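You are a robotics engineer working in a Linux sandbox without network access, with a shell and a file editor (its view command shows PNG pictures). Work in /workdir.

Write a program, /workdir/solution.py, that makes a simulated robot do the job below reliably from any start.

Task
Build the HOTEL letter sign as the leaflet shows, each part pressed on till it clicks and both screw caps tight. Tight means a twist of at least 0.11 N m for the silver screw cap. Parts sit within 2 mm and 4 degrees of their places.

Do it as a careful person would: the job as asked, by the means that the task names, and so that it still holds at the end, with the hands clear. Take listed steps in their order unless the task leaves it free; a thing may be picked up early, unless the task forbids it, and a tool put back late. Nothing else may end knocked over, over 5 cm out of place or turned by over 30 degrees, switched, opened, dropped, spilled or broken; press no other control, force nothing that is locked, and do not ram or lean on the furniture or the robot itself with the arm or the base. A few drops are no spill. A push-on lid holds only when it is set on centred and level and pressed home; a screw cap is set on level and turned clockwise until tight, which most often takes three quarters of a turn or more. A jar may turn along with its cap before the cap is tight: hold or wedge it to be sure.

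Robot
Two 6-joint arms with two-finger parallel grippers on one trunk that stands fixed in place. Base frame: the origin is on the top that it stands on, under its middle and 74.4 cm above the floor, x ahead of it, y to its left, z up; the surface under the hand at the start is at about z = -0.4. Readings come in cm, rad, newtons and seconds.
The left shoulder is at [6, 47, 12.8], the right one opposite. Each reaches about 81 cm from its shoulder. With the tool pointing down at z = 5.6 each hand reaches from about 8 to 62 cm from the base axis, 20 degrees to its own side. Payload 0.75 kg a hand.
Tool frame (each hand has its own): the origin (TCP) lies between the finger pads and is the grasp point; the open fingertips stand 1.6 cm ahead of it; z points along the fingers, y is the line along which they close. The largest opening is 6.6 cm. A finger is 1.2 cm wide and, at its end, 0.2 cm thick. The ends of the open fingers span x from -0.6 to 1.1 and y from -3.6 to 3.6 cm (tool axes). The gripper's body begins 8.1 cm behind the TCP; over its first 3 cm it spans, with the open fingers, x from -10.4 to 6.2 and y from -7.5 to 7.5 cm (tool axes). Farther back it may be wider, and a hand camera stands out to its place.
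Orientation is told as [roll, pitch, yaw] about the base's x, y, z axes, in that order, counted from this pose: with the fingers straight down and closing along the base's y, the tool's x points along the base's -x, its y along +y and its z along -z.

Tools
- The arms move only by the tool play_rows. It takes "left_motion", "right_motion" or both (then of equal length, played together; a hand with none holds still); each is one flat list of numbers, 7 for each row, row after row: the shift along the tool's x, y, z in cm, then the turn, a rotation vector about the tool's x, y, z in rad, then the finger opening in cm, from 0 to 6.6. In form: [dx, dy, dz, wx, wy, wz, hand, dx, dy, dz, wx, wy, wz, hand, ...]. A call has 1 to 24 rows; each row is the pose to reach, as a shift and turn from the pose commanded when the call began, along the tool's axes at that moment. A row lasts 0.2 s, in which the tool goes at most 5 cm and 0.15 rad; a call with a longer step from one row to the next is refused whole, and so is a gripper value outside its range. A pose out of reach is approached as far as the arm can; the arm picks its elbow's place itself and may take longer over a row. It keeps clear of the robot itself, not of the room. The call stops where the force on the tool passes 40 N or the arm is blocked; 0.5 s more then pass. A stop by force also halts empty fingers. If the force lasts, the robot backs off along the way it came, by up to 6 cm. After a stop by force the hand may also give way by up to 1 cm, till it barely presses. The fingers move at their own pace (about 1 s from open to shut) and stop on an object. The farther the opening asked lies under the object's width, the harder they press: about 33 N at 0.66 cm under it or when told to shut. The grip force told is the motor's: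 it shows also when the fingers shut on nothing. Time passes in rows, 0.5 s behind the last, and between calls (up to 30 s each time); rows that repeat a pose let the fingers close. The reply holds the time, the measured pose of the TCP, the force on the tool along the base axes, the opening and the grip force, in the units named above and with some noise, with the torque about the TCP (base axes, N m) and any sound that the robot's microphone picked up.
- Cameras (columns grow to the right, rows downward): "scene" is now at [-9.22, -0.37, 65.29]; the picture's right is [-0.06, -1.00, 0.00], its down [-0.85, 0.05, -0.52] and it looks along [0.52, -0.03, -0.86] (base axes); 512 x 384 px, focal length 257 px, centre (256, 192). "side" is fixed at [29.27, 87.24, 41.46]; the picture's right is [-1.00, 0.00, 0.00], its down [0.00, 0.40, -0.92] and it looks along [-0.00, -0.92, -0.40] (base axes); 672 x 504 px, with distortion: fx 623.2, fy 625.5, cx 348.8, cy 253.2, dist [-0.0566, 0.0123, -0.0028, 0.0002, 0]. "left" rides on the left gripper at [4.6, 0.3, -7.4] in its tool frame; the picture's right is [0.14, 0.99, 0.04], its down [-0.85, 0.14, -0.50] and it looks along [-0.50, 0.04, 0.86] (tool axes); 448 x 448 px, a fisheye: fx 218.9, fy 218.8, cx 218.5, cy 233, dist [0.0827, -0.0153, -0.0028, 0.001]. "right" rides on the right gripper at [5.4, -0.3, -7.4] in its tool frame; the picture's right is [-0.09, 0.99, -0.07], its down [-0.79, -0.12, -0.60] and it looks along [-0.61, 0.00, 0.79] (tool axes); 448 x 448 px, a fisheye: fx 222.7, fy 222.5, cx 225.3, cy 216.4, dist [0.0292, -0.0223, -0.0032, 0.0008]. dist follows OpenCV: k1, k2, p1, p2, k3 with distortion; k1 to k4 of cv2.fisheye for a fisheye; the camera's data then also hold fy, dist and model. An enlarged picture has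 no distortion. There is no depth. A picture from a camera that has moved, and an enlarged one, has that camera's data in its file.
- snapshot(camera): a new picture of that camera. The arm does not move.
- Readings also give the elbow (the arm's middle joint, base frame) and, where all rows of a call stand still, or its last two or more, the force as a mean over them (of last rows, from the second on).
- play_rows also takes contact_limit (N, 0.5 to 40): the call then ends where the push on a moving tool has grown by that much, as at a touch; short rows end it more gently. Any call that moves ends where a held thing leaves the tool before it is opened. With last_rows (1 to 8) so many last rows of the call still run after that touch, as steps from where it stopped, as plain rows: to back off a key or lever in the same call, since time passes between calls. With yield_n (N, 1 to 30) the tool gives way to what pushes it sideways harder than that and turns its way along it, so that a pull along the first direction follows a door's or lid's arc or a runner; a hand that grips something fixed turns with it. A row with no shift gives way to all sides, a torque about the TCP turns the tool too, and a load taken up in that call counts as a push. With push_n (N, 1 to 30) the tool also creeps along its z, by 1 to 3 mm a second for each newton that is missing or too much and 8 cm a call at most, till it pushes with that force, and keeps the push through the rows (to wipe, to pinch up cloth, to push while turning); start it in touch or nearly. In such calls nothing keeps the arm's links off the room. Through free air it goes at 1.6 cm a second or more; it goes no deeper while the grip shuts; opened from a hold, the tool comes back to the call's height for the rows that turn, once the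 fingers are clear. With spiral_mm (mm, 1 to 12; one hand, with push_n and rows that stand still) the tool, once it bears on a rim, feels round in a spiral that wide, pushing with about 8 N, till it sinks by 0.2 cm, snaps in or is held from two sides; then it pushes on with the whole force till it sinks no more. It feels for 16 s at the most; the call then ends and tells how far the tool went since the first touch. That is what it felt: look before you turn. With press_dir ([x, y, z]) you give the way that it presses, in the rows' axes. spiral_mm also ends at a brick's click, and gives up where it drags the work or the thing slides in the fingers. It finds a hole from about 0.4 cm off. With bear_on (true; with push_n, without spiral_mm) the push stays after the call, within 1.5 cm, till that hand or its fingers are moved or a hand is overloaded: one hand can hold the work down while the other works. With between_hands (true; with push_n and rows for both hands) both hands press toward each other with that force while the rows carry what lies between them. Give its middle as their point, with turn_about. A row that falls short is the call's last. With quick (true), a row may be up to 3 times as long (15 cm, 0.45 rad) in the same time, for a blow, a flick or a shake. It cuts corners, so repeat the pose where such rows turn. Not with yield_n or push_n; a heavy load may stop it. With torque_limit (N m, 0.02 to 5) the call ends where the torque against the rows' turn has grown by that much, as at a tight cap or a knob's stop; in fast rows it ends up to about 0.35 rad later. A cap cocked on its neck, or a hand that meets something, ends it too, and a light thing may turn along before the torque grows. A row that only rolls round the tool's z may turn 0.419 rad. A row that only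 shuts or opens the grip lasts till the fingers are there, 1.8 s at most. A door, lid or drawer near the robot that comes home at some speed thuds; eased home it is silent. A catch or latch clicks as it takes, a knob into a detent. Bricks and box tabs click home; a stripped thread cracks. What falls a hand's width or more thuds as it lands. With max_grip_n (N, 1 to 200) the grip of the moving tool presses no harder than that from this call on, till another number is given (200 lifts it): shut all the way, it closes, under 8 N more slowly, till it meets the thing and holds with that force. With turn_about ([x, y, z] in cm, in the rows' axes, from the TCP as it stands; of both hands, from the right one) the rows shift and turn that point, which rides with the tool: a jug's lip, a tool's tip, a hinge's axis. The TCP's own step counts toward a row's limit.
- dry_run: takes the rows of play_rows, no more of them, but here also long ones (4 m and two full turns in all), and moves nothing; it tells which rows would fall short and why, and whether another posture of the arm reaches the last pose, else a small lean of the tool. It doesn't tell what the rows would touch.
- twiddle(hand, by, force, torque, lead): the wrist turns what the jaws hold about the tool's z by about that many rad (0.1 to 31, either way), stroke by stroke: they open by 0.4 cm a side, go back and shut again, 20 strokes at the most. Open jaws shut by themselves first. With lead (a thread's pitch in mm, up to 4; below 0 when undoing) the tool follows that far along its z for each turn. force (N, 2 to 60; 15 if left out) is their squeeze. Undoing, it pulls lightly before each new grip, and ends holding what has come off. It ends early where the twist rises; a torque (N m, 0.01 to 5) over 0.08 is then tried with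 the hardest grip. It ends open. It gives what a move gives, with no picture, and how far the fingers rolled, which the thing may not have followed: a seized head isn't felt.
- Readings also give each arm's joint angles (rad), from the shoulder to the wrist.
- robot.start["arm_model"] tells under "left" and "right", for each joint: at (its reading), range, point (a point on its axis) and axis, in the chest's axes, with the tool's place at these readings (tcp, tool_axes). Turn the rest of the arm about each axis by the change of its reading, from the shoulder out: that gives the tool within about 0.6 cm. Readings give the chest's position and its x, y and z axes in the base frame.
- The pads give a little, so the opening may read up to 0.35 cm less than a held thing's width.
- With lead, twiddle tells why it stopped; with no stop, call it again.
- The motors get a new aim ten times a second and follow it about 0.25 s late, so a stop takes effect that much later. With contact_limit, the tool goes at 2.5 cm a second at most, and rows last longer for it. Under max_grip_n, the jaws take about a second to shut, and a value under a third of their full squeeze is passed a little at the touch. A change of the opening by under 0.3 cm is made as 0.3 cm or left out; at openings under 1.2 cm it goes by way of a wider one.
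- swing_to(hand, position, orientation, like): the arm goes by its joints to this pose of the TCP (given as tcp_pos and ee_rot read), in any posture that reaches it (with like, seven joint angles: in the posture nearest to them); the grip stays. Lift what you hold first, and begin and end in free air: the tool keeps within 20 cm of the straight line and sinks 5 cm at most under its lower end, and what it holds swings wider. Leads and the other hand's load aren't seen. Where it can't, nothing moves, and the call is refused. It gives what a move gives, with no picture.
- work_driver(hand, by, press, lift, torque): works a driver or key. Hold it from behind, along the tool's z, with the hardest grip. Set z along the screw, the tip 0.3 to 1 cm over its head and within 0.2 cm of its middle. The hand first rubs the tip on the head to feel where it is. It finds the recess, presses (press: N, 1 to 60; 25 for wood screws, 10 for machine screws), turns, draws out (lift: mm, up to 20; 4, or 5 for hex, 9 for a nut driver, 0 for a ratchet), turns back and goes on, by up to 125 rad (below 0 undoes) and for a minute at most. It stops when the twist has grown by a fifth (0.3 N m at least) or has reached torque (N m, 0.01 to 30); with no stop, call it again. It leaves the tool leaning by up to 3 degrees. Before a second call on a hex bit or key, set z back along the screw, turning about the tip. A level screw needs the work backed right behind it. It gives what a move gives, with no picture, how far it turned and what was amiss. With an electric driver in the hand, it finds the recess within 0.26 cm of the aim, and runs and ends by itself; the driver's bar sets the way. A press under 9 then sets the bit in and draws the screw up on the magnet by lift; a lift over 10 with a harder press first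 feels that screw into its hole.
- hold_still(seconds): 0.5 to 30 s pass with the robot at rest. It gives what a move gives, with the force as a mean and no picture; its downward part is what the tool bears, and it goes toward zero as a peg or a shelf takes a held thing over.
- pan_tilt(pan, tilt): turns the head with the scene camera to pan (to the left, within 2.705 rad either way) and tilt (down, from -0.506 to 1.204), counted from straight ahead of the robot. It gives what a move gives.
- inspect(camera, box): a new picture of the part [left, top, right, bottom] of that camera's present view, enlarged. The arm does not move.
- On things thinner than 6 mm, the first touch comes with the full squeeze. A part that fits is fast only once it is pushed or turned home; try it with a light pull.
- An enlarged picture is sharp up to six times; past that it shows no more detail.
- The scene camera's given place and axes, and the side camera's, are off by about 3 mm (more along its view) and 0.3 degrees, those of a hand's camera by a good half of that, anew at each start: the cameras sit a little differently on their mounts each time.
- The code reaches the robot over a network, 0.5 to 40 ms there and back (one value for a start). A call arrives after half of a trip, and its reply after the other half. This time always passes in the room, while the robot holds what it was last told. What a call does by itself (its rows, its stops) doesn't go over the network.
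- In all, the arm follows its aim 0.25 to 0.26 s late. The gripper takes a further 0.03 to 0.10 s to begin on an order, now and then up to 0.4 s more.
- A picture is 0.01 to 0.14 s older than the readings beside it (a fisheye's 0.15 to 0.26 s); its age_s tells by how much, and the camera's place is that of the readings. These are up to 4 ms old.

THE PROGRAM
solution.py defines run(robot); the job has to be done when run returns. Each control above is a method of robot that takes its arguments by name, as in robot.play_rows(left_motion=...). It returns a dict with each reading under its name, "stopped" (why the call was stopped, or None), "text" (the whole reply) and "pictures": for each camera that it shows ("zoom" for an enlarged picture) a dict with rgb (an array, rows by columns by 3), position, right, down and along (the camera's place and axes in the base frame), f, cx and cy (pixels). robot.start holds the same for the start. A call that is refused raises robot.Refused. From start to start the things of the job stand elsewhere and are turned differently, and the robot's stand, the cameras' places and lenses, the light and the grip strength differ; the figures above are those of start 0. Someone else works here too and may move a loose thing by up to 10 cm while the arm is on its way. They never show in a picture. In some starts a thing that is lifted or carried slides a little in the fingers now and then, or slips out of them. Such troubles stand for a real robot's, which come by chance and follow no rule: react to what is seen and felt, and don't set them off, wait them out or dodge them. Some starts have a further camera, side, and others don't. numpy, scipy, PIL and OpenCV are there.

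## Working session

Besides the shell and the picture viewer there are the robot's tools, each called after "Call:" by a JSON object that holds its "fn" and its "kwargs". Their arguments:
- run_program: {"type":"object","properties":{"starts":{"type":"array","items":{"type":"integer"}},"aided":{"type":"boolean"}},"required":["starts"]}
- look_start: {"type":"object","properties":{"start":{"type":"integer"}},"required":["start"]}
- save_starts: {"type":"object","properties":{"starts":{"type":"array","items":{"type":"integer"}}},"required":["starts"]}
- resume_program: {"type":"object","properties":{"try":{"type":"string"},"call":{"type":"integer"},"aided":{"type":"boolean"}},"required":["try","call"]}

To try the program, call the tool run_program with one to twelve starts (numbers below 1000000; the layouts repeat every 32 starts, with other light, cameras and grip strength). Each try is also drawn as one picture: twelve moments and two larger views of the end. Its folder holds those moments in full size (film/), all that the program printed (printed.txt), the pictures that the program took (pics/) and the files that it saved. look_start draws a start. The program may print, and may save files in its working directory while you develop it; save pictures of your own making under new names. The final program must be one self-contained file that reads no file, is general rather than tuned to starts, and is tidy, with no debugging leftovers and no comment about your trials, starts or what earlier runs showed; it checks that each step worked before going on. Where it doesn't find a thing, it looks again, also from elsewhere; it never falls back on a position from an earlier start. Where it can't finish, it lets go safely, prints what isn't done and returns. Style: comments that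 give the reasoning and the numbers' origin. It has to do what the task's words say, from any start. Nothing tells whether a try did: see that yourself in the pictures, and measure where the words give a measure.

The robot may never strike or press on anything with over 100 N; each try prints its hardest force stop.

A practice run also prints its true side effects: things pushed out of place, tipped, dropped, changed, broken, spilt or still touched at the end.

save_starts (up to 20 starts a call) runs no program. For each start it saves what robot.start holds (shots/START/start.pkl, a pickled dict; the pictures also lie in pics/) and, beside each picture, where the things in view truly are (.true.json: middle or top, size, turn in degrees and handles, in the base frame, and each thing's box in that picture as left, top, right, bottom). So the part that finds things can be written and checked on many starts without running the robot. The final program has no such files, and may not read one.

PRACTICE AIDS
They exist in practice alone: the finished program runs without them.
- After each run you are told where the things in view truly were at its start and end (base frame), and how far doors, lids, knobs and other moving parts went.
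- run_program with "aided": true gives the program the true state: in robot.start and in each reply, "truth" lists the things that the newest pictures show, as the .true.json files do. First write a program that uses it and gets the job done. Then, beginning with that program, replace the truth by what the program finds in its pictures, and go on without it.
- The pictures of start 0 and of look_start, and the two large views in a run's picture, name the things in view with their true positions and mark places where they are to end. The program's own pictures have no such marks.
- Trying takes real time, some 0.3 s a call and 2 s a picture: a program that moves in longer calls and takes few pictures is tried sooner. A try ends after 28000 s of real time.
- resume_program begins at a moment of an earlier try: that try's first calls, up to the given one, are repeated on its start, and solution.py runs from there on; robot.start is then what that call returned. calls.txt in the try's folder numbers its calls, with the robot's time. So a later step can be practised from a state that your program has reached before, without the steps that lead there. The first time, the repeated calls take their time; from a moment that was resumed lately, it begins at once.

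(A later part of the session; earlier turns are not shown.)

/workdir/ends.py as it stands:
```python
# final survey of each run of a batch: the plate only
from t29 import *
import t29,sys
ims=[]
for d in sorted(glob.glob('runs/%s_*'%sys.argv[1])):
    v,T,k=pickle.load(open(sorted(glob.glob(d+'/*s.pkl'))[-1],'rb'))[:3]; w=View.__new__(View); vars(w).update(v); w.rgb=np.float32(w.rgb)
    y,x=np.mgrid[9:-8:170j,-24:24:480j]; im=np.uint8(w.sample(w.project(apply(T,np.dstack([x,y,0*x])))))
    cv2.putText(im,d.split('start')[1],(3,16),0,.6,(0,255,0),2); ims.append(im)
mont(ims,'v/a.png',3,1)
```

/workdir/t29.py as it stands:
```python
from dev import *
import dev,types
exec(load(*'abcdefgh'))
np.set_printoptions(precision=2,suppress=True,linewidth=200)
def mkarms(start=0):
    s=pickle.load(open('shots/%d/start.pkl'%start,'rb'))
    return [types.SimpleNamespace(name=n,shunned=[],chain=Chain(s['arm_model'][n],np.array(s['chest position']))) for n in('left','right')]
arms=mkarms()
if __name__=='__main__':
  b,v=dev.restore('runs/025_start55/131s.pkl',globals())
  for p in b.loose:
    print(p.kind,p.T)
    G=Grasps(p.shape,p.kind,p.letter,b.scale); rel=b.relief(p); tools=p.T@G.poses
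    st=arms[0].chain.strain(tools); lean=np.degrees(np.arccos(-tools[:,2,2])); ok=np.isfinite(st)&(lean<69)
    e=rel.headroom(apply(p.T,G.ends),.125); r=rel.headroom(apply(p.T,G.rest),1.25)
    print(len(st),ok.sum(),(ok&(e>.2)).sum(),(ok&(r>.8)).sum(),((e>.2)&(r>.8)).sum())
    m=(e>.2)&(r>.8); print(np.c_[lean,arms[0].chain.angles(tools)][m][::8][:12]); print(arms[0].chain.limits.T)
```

Call:
{"fn": "run_program", "kwargs": {"starts": [178,179,180,181,182,183,184,185,186,187,188,189]}}

```text
start 178: the program ran to its end; ended at 1377 s after 778 calls; force stops 0; side effects: none; picture: runs/056_start178/film.png
truly, at the start (base frame, cm): grey light module middle [38.2, 33.0, 1.0], turned -1.0 degrees; grey light module middle [50.5, 24.0, 1.1], turned 106.0 degrees; grey light module middle [50.9, 16.5, 1.0], turned -58.0 degrees; grey light module middle [49.5, 7.0, 1.1], turned -126.0 degrees; grey light module middle [52.4, -2.0, 1.0], turned 142.0 degrees; white letter h block middle [47.0, 35.6, 1.7], turned -151.0 degrees; white letter o block middle [42.5, 1.3, 1.7], turned 44.0 degrees; white letter t block middle [42.3, 8.7, 1.7], turned -90.0 degrees; white letter e block middle [37.4, 40.9, 1.3], turned -1.0 degrees; white letter l block middle [42.3, 18.3, 1.7], turned 13.0 degrees; yellow letter h face middle [44.1, -24.1, 0.9], turned 14.0 degrees; yellow letter o face middle [43.8, -15.3, 0.9], turned -94.0 degrees; yellow letter t face middle [22.2, -29.2, 0.9], turned -10.0 degrees; yellow letter e face middle [43.4, -8.0, 0.9], turned 92.0 degrees; yellow letter l face middle [46.7, -35.4, 0.9], turned -153.0 degrees; red light bar middle [50.3, -15.5, 1.2], turned 89.0 degrees
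truly, at the end (base frame, cm): grey light module middle [29.9, -12.7, 1.7], turned 90.0 degrees; grey light module middle [30.2, 17.3, 1.7], turned 90.0 degrees; grey light module middle [30.1, 0.6, 1.7], turned -90.0 degrees; grey light module middle [30.1, 9.8, 1.7], turned -90.0 degrees; grey light module middle [30.0, -5.2, 1.7], turned 90.0 degrees; white letter h block middle [30.2, 15.5, 2.8], turned -90.0 degrees; white letter o block middle [30.1, 8.1, 2.8], turned 90.0 degrees; white letter t block middle [30.1, 0.6, 2.8], turned -90.0 degrees; white letter e block middle [30.0, -6.9, 2.8], turned -89.0 degrees; white letter l block middle [29.9, -14.4, 2.8], turned -89.0 degrees; yellow letter h face middle [30.2, 15.5, 4.1], turned 90.0 degrees; yellow letter o face middle [30.1, 8.1, 4.1], turned 91.0 degrees; yellow letter t face middle [30.1, 0.6, 4.1], turned -90.0 degrees; yellow letter e face middle [30.0, -6.9, 4.1], turned -88.0 degrees; yellow letter l face middle [29.9, -14.4, 4.1], turned -88.0 degrees; red light bar middle [24.1, 0.6, 1.9], turned 90.0 degrees
The sign is built.

start 179: the program ran to its end; ended at 1541 s after 887 calls; force stops 0; side effects: none; picture: runs/056_start179/film.png
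truly, at the start (base frame, cm): grey light module middle [43.7, 40.0, 0.6], turned 138.0 degrees; grey light module middle [44.2, 22.4, 1.5], turned 132.0 degrees; grey light module middle [47.8, 16.8, 1.5], turned -49.0 degrees; grey light module middle [46.9, 5.1, 1.5], turned -4.0 degrees; grey light module middle [49.7, -2.1, 1.5], turned 35.0 degrees; white letter h block middle [39.3, 16.6, 2.2], turned -135.0 degrees; white letter o block middle [40.1, -0.7, 2.2], turned 100.0 degrees; white letter t block middle [38.3, 8.3, 2.2], turned 82.0 degrees; white letter e block middle [51.0, 30.3, 2.0], turned -65.0 degrees; white letter l block middle [31.8, 28.3, 2.2], turned 13.0 degrees; yellow letter h face middle [41.2, -18.6, 1.3], turned 68.0 degrees; yellow letter o face middle [39.7, -9.9, 1.3], turned 77.0 degrees; yellow letter t face middle [21.6, -33.5, 1.3], turned 16.0 degrees; yellow letter e face middle [39.3, -25.3, 1.3], turned -114.0 degrees; yellow letter l face middle [39.4, -35.8, 1.3], turned 119.0 degrees; red light bar middle [48.7, -15.8, 1.4], turned 84.0 degrees
truly, at the end (base frame, cm): grey light module middle [26.1, 7.7, 2.2], turned 94.0 degrees; grey light module middle [26.7, -1.8, 2.2], turned 94.0 degrees; grey light module middle [25.6, 15.3, 2.2], turned 94.0 degrees; grey light module middle [27.5, -15.4, 2.2], turned 94.0 degrees; grey light module middle [27.0, -7.7, 2.2], turned 94.0 degrees; white letter h block middle [25.7, 13.5, 3.3], turned -86.0 degrees; white letter o block middle [26.2, 5.8, 3.3], turned 94.0 degrees; white letter t block middle [26.7, -1.8, 3.3], turned -86.0 degrees; white letter e block middle [27.2, -9.5, 3.3], turned -85.0 degrees; white letter l block middle [27.6, -17.2, 3.3], turned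 -85.0 degrees; yellow letter h face middle [25.7, 13.5, 4.7], turned -85.0 degrees; yellow letter o face middle [26.2, 5.8, 4.7], turned -86.0 degrees; yellow letter t face middle [26.7, -1.8, 4.7], turned -86.0 degrees; yellow letter e face middle [27.2, -9.5, 4.7], turned -84.0 degrees; yellow letter l face middle [27.6, -17.2, 4.7], turned -85.0 degrees; red light bar middle [20.6, -2.2, 2.4], turned 94.0 degrees
The sign is built.

start 180: the program ran to its end; ended at 1554 s after 862 calls; force stops 0; side effects: none; picture: runs/056_start180/film.png
truly, at the start (base frame, cm): grey light module middle [26.2, 37.0, 0.2], turned 86.0 degrees; grey light module middle [41.2, 21.2, 1.0], turned 26.0 degrees; grey light module middle [43.3, 12.2, 1.0], turned -116.0 degrees; grey light module middle [44.8, 7.3, 1.0], turned 176.0 degrees; grey light module middle [42.1, 16.6, 1.0], turned -112.0 degrees; white letter h block middle [34.4, 7.0, 1.6], turned -87.0 degrees; white letter o block middle [26.0, 28.7, 1.6], turned -149.0 degrees; white letter t block middle [37.6, 36.0, 1.6], turned -148.0 degrees; white letter e block middle [33.1, 16.7, 1.6], turned 20.0 degrees; white letter l block middle [35.1, -1.1, 1.6], turned 87.0 degrees; yellow letter h face middle [35.8, -9.2, 0.8], turned 96.0 degrees; yellow letter o face middle [37.0, -18.0, 0.8], turned 64.0 degrees; yellow letter t face middle [42.3, -39.3, 0.6], turned 31.0 degrees; yellow letter e face middle [24.1, -42.1, 0.5], turned 125.0 degrees; yellow letter l face middle [25.1, -33.0, 0.8], turned -5.0 degrees; red light bar middle [45.8, -16.2, 0.9], turned 97.0 degrees
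truly, at the end (base frame, cm): grey light module middle [23.0, -2.1, 1.7], turned 95.0 degrees; grey light module middle [22.3, 7.1, 1.7], turned -86.0 degrees; grey light module middle [24.1, -15.2, 1.7], turned 95.0 degrees; grey light module middle [23.5, -7.7, 1.7], turned -85.0 degrees; grey light module middle [21.7, 14.5, 1.7], turned 94.0 degrees; white letter h block middle [21.8, 12.8, 2.8], turned -86.0 degrees; white letter o block middle [22.4, 5.4, 2.8], turned -85.0 degrees; white letter t block middle [23.0, -2.1, 2.8], turned -86.0 degrees; white letter e block middle [23.6, -9.5, 2.8], turned -84.0 degrees; white letter l block middle [24.2, -16.9, 2.8], turned -84.0 degrees; yellow letter h face middle [21.8, 12.8, 4.1], turned 94.0 degrees; yellow letter o face middle [22.4, 5.4, 4.1], turned 95.0 degrees; yellow letter t face middle [23.0, -2.1, 4.1], turned -85.0 degrees; yellow letter e face middle [23.6, -9.5, 4.1], turned -84.0 degrees; yellow letter l face middle [24.2, -16.9, 4.1], turned -84.0 degrees; red light bar middle [17.1, -2.6, 1.8], turned 95.0 degrees
The sign is built.

start 181: the program ran to its end; ended at 1284 s after 747 calls; force stops 0; side effects: none; picture: runs/056_start181/film.png
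truly, at the start (base frame, cm): grey light module middle [35.1, 25.4, 1.3], turned -76.0 degrees; grey light module middle [47.5, 16.6, 1.3], turned 136.0 degrees; grey light module middle [45.9, 9.5, 1.3], turned 43.0 degrees; grey light module middle [34.6, -22.4, 1.3], turned 175.0 degrees; grey light module middle [46.2, -5.1, 1.3], turned -141.0 degrees; white letter h block middle [39.7, 1.6, 1.9], turned 89.0 degrees; white letter o block middle [40.2, -6.5, 1.9], turned 26.0 degrees; white letter t block middle [50.0, 34.3, 1.4], turned 127.0 degrees; white letter e block middle [38.5, 18.9, 1.9], turned 97.0 degrees; white letter l block middle [36.9, 11.4, 1.9], turned -102.0 degrees; yellow letter h face middle [17.4, -37.5, 1.0], turned -173.0 degrees; yellow letter o face middle [37.9, -15.3, 1.1], turned 84.0 degrees; yellow letter t face middle [43.4, -24.0, 1.1], turned -163.0 degrees; yellow letter e face middle [46.2, -46.1, 0.8], turned -68.0 degrees; yellow letter l face middle [36.3, -40.1, 1.1], turned -93.0 degrees; red light bar middle [49.0, -20.4, 1.4], turned 93.0 degrees
truly, at the end (base frame, cm): grey light module middle [26.2, 9.5, 2.0], turned -89.0 degrees; grey light module middle [26.7, -7.1, 2.0], turned -89.0 degrees; grey light module middle [26.4, 2.1, 2.0], turned 91.0 degrees; grey light module middle [27.1, -20.2, 2.0], turned 92.0 degrees; grey light module middle [26.9, -12.7, 2.0], turned -88.0 degrees; white letter h block middle [26.3, 7.7, 3.1], turned -89.0 degrees; white letter o block middle [26.5, 0.3, 3.1], turned -88.0 degrees; white letter t block middle [26.7, -7.1, 3.1], turned -89.0 degrees; white letter e block middle [26.9, -14.5, 3.1], turned -87.0 degrees; white letter l block middle [27.1, -21.9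, 3.1], turned -87.0 degrees; yellow letter h face middle [26.3, 7.7, 4.4], turned 91.0 degrees; yellow letter o face middle [26.5, 0.3, 4.4], turned 93.0 degrees; yellow letter t face middle [26.7, -7.1, 4.4], turned -88.0 degrees; yellow letter e face middle [26.9, -14.5, 4.4], turned -86.0 degrees; yellow letter l face middle [27.1, -21.9, 4.4], turned -87.0 degrees; red light bar middle [20.8, -7.3, 2.1], turned -88.0 degrees
The sign is built.

start 182: the program ran to its end; ended at 1527 s after 853 calls; force stops 0; side effects: none; picture: runs/056_start182/film.png
truly, at the start (base frame, cm): grey light module middle [43.2, 34.4, 0.8], turned -161.0 degrees; grey light module middle [51.1, 11.5, 0.8], turned 124.0 degrees; grey light module middle [50.4, 20.8, 0.8], turned -179.0 degrees; grey light module middle [51.5, 6.8, 0.8], turned -109.0 degrees; grey light module middle [50.3, 0.7, 1.0], turned 170.0 degrees; white letter h block middle [43.1, 0.7, 1.6], turned -91.0 degrees; white letter o block middle [43.3, 8.7, 1.6], turned -4.0 degrees; white letter t block middle [43.6, 42.4, 1.0], turned -112.0 degrees; white letter e block middle [42.7, 25.5, 1.6], turned 8.0 degrees; white letter l block middle [42.8, 16.9, 1.6], turned 105.0 degrees; yellow letter h face middle [24.3, -33.7, 0.8], turned -151.0 degrees; yellow letter o face middle [47.5, -22.8, 0.8], turned -178.0 degrees; yellow letter t face middle [47.0, -41.1, -0.1], turned 149.0 degrees; yellow letter e face middle [42.5, -14.2, 0.8], turned 172.0 degrees; yellow letter l face middle [42.9, -6.3, 0.8], turned -91.0 degrees; red light bar middle [52.6, -15.7, 1.1], turned -76.0 degrees
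truly, at the end (base frame, cm): grey light module middle [30.8, -4.5, 1.6], turned 93.0 degrees; grey light module middle [30.5, 1.1, 1.6], turned -88.0 degrees; grey light module middle [31.2, -11.8, 1.6], turned 93.0 degrees; grey light module middle [29.7, 17.5, 1.6], turned 92.0 degrees; white letter h block middle [29.8, 15.8, 2.7], turned 93.0 degrees; white letter o block middle [30.2, 8.5, 2.7], turned 93.0 degrees; white letter t block middle [30.5, 1.1, 2.7], turned -88.0 degrees; white letter e block middle [30.9, -6.2, 2.7], turned -87.0 degrees; white letter l block middle [31.2, -13.5, 2.7], turned -87.0 degrees; yellow letter h face middle [29.8, 15.8, 4.0], turned -87.0 degrees; yellow letter o face middle [30.2, 8.5, 4.0], turned -87.0 degrees; yellow letter t face middle [30.5, 1.1, 4.0], turned -88.0 degrees; yellow letter e face middle [30.9, -6.2, 4.0], turned -87.0 degrees; yellow letter l face middle [31.2, -13.5, 4.0], turned -87.0 degrees; red light bar middle [24.7, 0.8, 1.7], turned -87.0 degrees; silver screw cap middle [25.9, -19.6, 2.1], turned 79.0 degrees
The sign is built.

start 183: the program ran to its end; ended at 1503 s after 843 calls; force stops 0; side effects: none; picture: runs/056_start183/film.png
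truly, at the start (base frame, cm): grey light module middle [48.6, 27.4, 1.3], turned -178.0 degrees; grey light module middle [47.2, 10.7, 1.3], turned 150.0 degrees; grey light module middle [47.9, 16.5, 1.4], turned 45.0 degrees; grey light module middle [46.3, 3.3, 1.3], turned -139.0 degrees; grey light module middle [46.6, -3.5, 1.3], turned -34.0 degrees; white letter h block middle [39.1, 8.1, 2.0], turned -177.0 degrees; white letter o block middle [39.2, -0.2, 2.0], turned 91.0 degrees; white letter t block middle [39.5, 38.5, 1.9], turned -23.0 degrees; white letter e block middle [36.9, 29.8, 2.0], turned 170.0 degrees; white letter l block middle [39.5, 16.8, 2.0], turned 94.0 degrees; yellow letter h face middle [39.2, -8.5, 1.2], turned -106.0 degrees; yellow letter o face middle [22.4, -35.9, 1.2], turned 124.0 degrees; yellow letter t face middle [41.7, -34.0, 1.2], turned -135.0 degrees; yellow letter e face middle [39.3, -18.8, 1.2], turned -104.0 degrees; yellow letter l face middle [39.7, -26.6, 1.2], turned -93.0 degrees; red light bar middle [48.2, -14.9, 1.5], turned 76.0 degrees
truly, at the end (base frame, cm): grey light module middle [27.0, -6.2, 2.1], turned -89.0 degrees; grey light module middle [26.9, -0.4, 2.1], turned -89.0 degrees; grey light module middle [26.7, 16.6, 2.1], turned 91.0 degrees; grey light module middle [27.1, -13.8, 2.1], turned 91.0 degrees; grey light module middle [26.8, 9.0, 2.1], turned 91.0 degrees; white letter h block middle [26.7, 14.8, 3.2], turned -88.0 degrees; white letter o block middle [26.8, 7.2, 3.2], turned -89.0 degrees; white letter t block middle [26.9, -0.4, 3.2], turned -90.0 degrees; white letter e block middle [27.0, -8.0, 3.2], turned -89.0 degrees; white letter l block middle [27.1, -15.6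, 3.2], turned -89.0 degrees; yellow letter h face middle [26.7, 14.8, 4.5], turned -88.0 degrees; yellow letter o face middle [26.8, 7.2, 4.5], turned -89.0 degrees; yellow letter t face middle [26.9, -0.4, 4.5], turned -90.0 degrees; yellow letter e face middle [27.0, -8.0, 4.5], turned -90.0 degrees; yellow letter l face middle [27.1, -15.6, 4.5], turned -89.0 degrees; red light bar middle [20.9, -0.5, 2.2], turned -89.0 degrees
The sign is built.

start 184: the program ran to its end; ended at 1610 s after 939 calls; force stops 0; side effects: none; picture: runs/056_start184/film.png
truly, at the start (base frame, cm): grey light module middle [51.0, 22.0, 0.6], turned -68.0 degrees; grey light module middle [51.1, 18.6, 0.6], turned 116.0 degrees; grey light module middle [49.0, 11.2, 0.6], turned -151.0 degrees; grey light module middle [51.7, 4.8, 0.6], turned 167.0 degrees; grey light module middle [51.1, -3.4, 0.6], turned 177.0 degrees; white letter h block middle [42.4, 20.2, 1.2], turned 95.0 degrees; white letter o block middle [36.6, 31.2, 1.2], turned -116.0 degrees; white letter t block middle [42.9, -5.0, 1.2], turned -77.0 degrees; white letter e block middle [44.3, 4.0, 1.2], turned -111.0 degrees; white letter l block middle [42.3, 12.3, 1.2], turned 103.0 degrees; yellow letter h face middle [46.8, -38.6, 0.4], turned 145.0 degrees; yellow letter o face middle [42.4, -13.1, 0.4], turned -105.0 degrees; yellow letter t face middle [44.9, -19.7, 0.4], turned 94.0 degrees; yellow letter e face middle [35.5, -43.4, 0.0], turned 89.0 degrees; yellow letter l face middle [32.6, -33.2, 0.4], turned -73.0 degrees; red light bar middle [51.8, -19.7, 0.5], turned 98.0 degrees
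truly, at the end (base frame, cm): grey light module middle [30.5, -4.3, 1.2], turned 93.0 degrees; grey light module middle [30.0, 4.7, 1.2], turned -88.0 degrees; grey light module middle [29.6, 12.0, 1.2], turned -88.0 degrees; grey light module middle [30.8, -9.9, 1.2], turned -87.0 degrees; grey light module middle [31.2, -17.2, 1.2], turned 93.0 degrees; white letter h block middle [29.7, 10.3, 2.3], turned 93.0 degrees; white letter o block middle [30.1, 3.0, 2.3], turned -87.0 degrees; white letter t block middle [30.5, -4.3, 2.3], turned -87.0 degrees; white letter e block middle [30.9, -11.6, 2.3], turned -87.0 degrees; white letter l block middle [31.3, -18.9, 2.3], turned -87.0 degrees; yellow letter h face middle [29.7, 10.3, 3.6], turned -88.0 degrees; yellow letter o face middle [30.1, 3.0, 3.6], turned 93.0 degrees; yellow letter t face middle [30.5, -4.3, 3.6], turned -87.0 degrees; yellow letter e face middle [30.9, -11.6, 3.6], turned -87.0 degrees; yellow letter l face middle [31.3, -18.9, 3.6], turned -87.0 degrees; red light bar middle [24.7, -4.6, 1.4], turned 93.0 degrees
The sign is built.

start 185: the program ran to its end; ended at 1244 s after 721 calls; force stops 0; side effects: none; picture: runs/056_start185/film.png
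truly, at the start (base frame, cm): grey light module middle [42.8, 34.1, 0.8], turned 57.0 degrees; grey light module middle [46.7, 25.6, 0.8], turned 25.0 degrees; grey light module middle [46.2, 16.5, 0.8], turned -77.0 degrees; grey light module middle [44.5, 7.5, 0.8], turned -178.0 degrees; grey light module middle [49.4, -3.3, 0.8], turned 136.0 degrees; white letter h block middle [32.3, 39.2, 1.5], turned 112.0 degrees; white letter o block middle [38.8, 1.8, 1.5], turned -41.0 degrees; white letter t block middle [39.0, 20.2, 1.5], turned 176.0 degrees; white letter e block middle [38.6, 10.3, 1.5], turned 90.0 degrees; white letter l block middle [36.1, 29.3, 1.5], turned -145.0 degrees; yellow letter h face middle [41.4, -36.5, 0.6], turned -153.0 degrees; yellow letter o face middle [38.9, -6.6, 0.6], turned -89.0 degrees; yellow letter t face middle [37.6, -22.6, 0.6], turned 31.0 degrees; yellow letter e face middle [23.5, -32.3, 0.6], turned -163.0 degrees; yellow letter l face middle [37.5, -14.3, 0.6], turned -84.0 degrees; red light bar middle [45.4, -11.1, 0.7], turned -85.0 degrees
truly, at the end (base frame, cm): grey light module middle [26.1, 1.6, 1.5], turned 92.0 degrees; grey light module middle [25.7, 19.0, 1.5], turned -88.0 degrees; grey light module middle [25.9, 11.2, 1.5], turned 92.0 degrees; grey light module middle [26.2, -4.4, 1.5], turned -88.0 degrees; grey light module middle [26.4, -12.1, 1.5], turned 91.0 degrees; white letter h block middle [25.8, 17.1, 2.7], turned 93.0 degrees; white letter o block middle [25.9, 9.4, 2.7], turned 92.0 degrees; white letter t block middle [26.1, 1.6, 2.7], turned -88.0 degrees; white letter e block middle [26.2, -6.2, 2.7], turned -88.0 degrees; white letter l block middle [26.4, -14.0, 2.7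], turned -89.0 degrees; yellow letter h face middle [25.8, 17.1, 4.0], turned -87.0 degrees; yellow letter o face middle [25.9, 9.4, 4.0], turned -87.0 degrees; yellow letter t face middle [26.1, 1.6, 4.0], turned -88.0 degrees; yellow letter e face middle [26.2, -6.2, 4.0], turned -88.0 degrees; yellow letter l face middle [26.4, -14.0, 4.0], turned -89.0 degrees; red light bar middle [19.9, 1.5, 1.7], turned 91.0 degrees
The sign is built.

start 186: the program ran to its end; ended at 1601 s after 916 calls; force stops 0; side effects: none; picture: runs/056_start186/film.png
truly, at the start (base frame, cm): grey light module middle [32.2, 23.7, 0.8], turned 5.0 degrees; grey light module middle [44.1, 22.5, 0.9], turned 71.0 degrees; grey light module middle [44.9, 17.9, 0.8], turned -112.0 degrees; grey light module middle [46.2, 8.9, 0.8], turned 123.0 degrees; grey light module middle [44.3, -2.0, 0.8], turned 6.0 degrees; white letter h block middle [36.5, 7.0, 1.5], turned 70.0 degrees; white letter o block middle [41.1, 30.5, 1.5], turned 107.0 degrees; white letter t block middle [38.3, -1.3, 1.5], turned -84.0 degrees; white letter e block middle [35.0, 39.2, 1.1], turned -178.0 degrees; white letter l block middle [37.6, 15.4, 1.5], turned -156.0 degrees; yellow letter h face middle [24.1, -35.8, 0.7], turned -62.0 degrees; yellow letter o face middle [38.4, -8.5, 0.7], turned 40.0 degrees; yellow letter t face middle [48.4, -39.2, 0.2], turned 99.0 degrees; yellow letter e face middle [37.4, -30.8, 0.7], turned -50.0 degrees; yellow letter l face middle [42.1, -15.7, 0.7], turned 102.0 degrees; red light bar middle [49.1, -15.3, 1.0], turned 89.0 degrees
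truly, at the end (base frame, cm): grey light module middle [24.9, 14.0, 1.6], turned -85.0 degrees; grey light module middle [27.7, -15.5, 1.6], turned -85.0 degrees; grey light module middle [26.5, -2.5, 1.6], turned -85.0 degrees; grey light module middle [25.6, 6.6, 1.6], turned -85.0 degrees; grey light module middle [27.0, -8.1, 1.6], turned -84.0 degrees; white letter h block middle [25.0, 12.2, 2.6], turned 95.0 degrees; white letter o block middle [25.7, 4.9, 2.6], turned 96.0 degrees; white letter t block middle [26.5, -2.5, 2.6], turned -85.0 degrees; white letter e block middle [27.2, -9.9, 2.6], turned -85.0 degrees; white letter l block middle [27.9, -17.2, 2.6], turned -85.0 degrees; yellow letter h face middle [25.0, 12.2, 3.9], turned -85.0 degrees; yellow letter o face middle [25.7, 4.9, 3.9], turned -84.0 degrees; yellow letter t face middle [26.5, -2.5, 3.9], turned -84.0 degrees; yellow letter e face middle [27.2, -9.9, 3.9], turned -85.0 degrees; yellow letter l face middle [27.9, -17.2, 3.9], turned -85.0 degrees; red light bar middle [20.6, -3.1, 1.7], turned 96.0 degrees
The sign is built.

start 187: the program ran to its end; ended at 1532 s after 867 calls; force stops 0; side effects: none; picture: runs/056_start187/film.png
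truly, at the start (base frame, cm): grey light module middle [39.8, 30.8, 0.2], turned 82.0 degrees; grey light module middle [48.7, 13.0, 1.2], turned -17.0 degrees; grey light module middle [48.3, 6.4, 1.2], turned 154.0 degrees; grey light module middle [50.7, -1.1, 1.2], turned 64.0 degrees; grey light module middle [47.4, -13.3, 1.1], turned 153.0 degrees; white letter h block middle [39.7, -0.4, 1.8], turned -106.0 degrees; white letter o block middle [40.6, 18.2, 1.8], turned 140.0 degrees; white letter t block middle [53.1, 22.8, 1.8], turned 79.0 degrees; white letter e block middle [41.4, -8.3, 1.8], turned -95.0 degrees; white letter l block middle [39.3, 8.8, 1.8], turned -89.0 degrees; yellow letter h face middle [41.7, -43.7, 1.0], turned 134.0 degrees; yellow letter o face middle [38.7, -15.6, 1.0], turned -103.0 degrees; yellow letter t face middle [39.0, -31.4, 1.0], turned 166.0 degrees; yellow letter e face middle [25.8, -47.3, 0.1], turned 65.0 degrees; yellow letter l face middle [40.7, -22.4, 1.0], turned 98.0 degrees; red light bar middle [47.9, -23.2, 1.3], turned 75.0 degrees
truly, at the end (base frame, cm): grey light module middle [28.8, -12.8, 1.8], turned 89.0 degrees; grey light module middle [29.0, -7.3, 1.8], turned -92.0 degrees; grey light module middle [29.2, 1.7, 1.8], turned -92.0 degrees; grey light module middle [29.4, 8.9, 1.8], turned -91.0 degrees; grey light module middle [28.6, -20.1, 1.8], turned -91.0 degrees; white letter h block middle [29.4, 7.2, 2.9], turned 89.0 degrees; white letter o block middle [29.2, 0.0, 2.9], turned 89.0 degrees; white letter t block middle [29.0, -7.3, 2.9], turned -91.0 degrees; white letter e block middle [28.8, -14.5, 2.9], turned -91.0 degrees; white letter l block middle [28.5, -21.8, 2.9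], turned -91.0 degrees; yellow letter h face middle [29.4, 7.2, 4.2], turned -91.0 degrees; yellow letter o face middle [29.2, 0.0, 4.2], turned -91.0 degrees; yellow letter t face middle [29.0, -7.3, 4.2], turned -91.0 degrees; yellow letter e face middle [28.8, -14.5, 4.2], turned -91.0 degrees; yellow letter l face middle [28.5, -21.8, 4.2], turned -91.0 degrees; red light bar middle [23.2, -7.1, 2.0], turned -92.0 degrees
The sign is built.

start 188: the program ran to its end; ended at 1530 s after 835 calls; force stops 0; side effects: none; picture: runs/056_start188/film.png
truly, at the start (base frame, cm): grey light module middle [46.9, 36.1, 1.1], turned -109.0 degrees; grey light module middle [47.3, 31.1, 1.3], turned -74.0 degrees; grey light module middle [49.2, 23.0, 1.1], turned -178.0 degrees; grey light module middle [51.2, 8.9, 1.1], turned 125.0 degrees; grey light module middle [49.6, 4.6, 1.1], turned 45.0 degrees; white letter h block middle [37.2, 39.4, 1.9], turned -132.0 degrees; white letter o block middle [43.1, 7.9, 1.9], turned -67.0 degrees; white letter t block middle [41.1, 17.0, 1.9], turned 26.0 degrees; white letter e block middle [45.5, 48.4, 1.5], turned -155.0 degrees; white letter l block middle [38.6, 30.2, 1.9], turned -80.0 degrees; yellow letter h face middle [42.8, -0.6, 1.0], turned -76.0 degrees; yellow letter o face middle [42.8, -11.7, 1.0], turned -84.0 degrees; yellow letter t face middle [50.1, -27.5, 1.0], turned -30.0 degrees; yellow letter e face middle [27.8, -25.2, 1.0], turned -96.0 degrees; yellow letter l face middle [43.8, -19.6, 1.0], turned 92.0 degrees; red light bar middle [53.4, -10.5, 1.4], turned 87.0 degrees
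truly, at the end (base frame, cm): grey light module middle [30.6, -0.9, 2.0], turned -83.0 degrees; grey light module middle [27.9, 21.8, 2.0], turned 97.0 degrees; grey light module middle [30.0, 4.8, 2.0], turned -83.0 degrees; grey light module middle [31.6, -8.5, 2.0], turned 97.0 degrees; grey light module middle [28.8, 14.2, 2.0], turned 97.0 degrees; white letter h block middle [28.1, 20.0, 3.1], turned -82.0 degrees; white letter o block middle [29.0, 12.4, 3.1], turned -83.0 degrees; white letter t block middle [30.0, 4.8, 3.1], turned -83.0 degrees; white letter e block middle [30.9, -2.7, 3.1], turned -83.0 degrees; white letter l block middle [31.8, -10.3, 3.1], turned -82.0 degrees; yellow letter h face middle [28.1, 20.0, 4.4], turned 98.0 degrees; yellow letter o face middle [29.0, 12.4, 4.4], turned 97.0 degrees; yellow letter t face middle [30.0, 4.8, 4.4], turned -83.0 degrees; yellow letter e face middle [30.9, -2.7, 4.4], turned -83.0 degrees; yellow letter l face middle [31.8, -10.3, 4.4], turned -82.0 degrees; red light bar middle [23.9, 4.1, 2.1], turned 97.0 degrees
The sign is built.

start 189: the program ran to its end; ended at 1448 s after 773 calls; force stops 0; side effects: none; picture: runs/056_start189/film.png
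truly, at the start (base frame, cm): grey light module middle [51.2, 34.0, 1.2], turned 20.0 degrees; grey light module middle [48.3, 18.5, 1.2], turned 42.0 degrees; grey light module middle [50.5, 12.4, 1.3], turned 134.0 degrees; grey light module middle [48.5, 4.6, 1.2], turned 163.0 degrees; grey light module middle [53.6, 2.4, 1.2], turned -126.0 degrees; white letter h block middle [42.4, 5.4, 1.9], turned 1.0 degrees; white letter o block middle [44.7, -3.2, 1.9], turned 100.0 degrees; white letter t block middle [36.4, 34.1, 1.9], turned 111.0 degrees; white letter e block middle [39.2, 22.0, 1.9], turned 92.0 degrees; white letter l block middle [41.7, 14.1, 1.9], turned 104.0 degrees; yellow letter h face middle [46.8, -18.8, 1.1], turned 32.0 degrees; yellow letter o face middle [44.9, -10.4, 1.1], turned 111.0 degrees; yellow letter t face middle [51.4, -34.9, 1.1], turned 105.0 degrees; yellow letter e face middle [48.0, -28.6, 1.1], turned 102.0 degrees; yellow letter l face middle [34.6, -35.5, 1.1], turned 72.0 degrees; red light bar middle [53.7, -17.5, 1.5], turned -86.0 degrees
truly, at the end (base frame, cm): grey light module middle [29.9, 5.1, 2.0], turned -83.0 degrees; grey light module middle [32.7, -17.7, 2.0], turned -83.0 degrees; grey light module middle [29.0, 12.7, 2.0], turned -84.0 degrees; grey light module middle [31.8, -10.1, 2.0], turned 97.0 degrees; grey light module middle [31.1, -4.3, 2.0], turned 97.0 degrees; white letter h block middle [29.2, 10.9, 3.1], turned -83.0 degrees; white letter o block middle [30.1, 3.3, 3.1], turned -83.0 degrees; white letter t block middle [31.1, -4.3, 3.1], turned -83.0 degrees; white letter e block middle [32.0, -11.9, 3.1], turned -83.0 degrees; white letter l block middle [32.9, -19.5, 3.1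], turned -83.0 degrees; yellow letter h face middle [29.2, 10.9, 4.5], turned -84.0 degrees; yellow letter o face middle [30.1, 3.3, 4.5], turned -83.0 degrees; yellow letter t face middle [31.1, -4.3, 4.5], turned -83.0 degrees; yellow letter e face middle [32.0, -11.9, 4.5], turned -83.0 degrees; yellow letter l face middle [32.9, -19.5, 4.5], turned -83.0 degrees; red light bar middle [25.0, -5.0, 2.1], turned 97.0 degrees
The sign is built.
```

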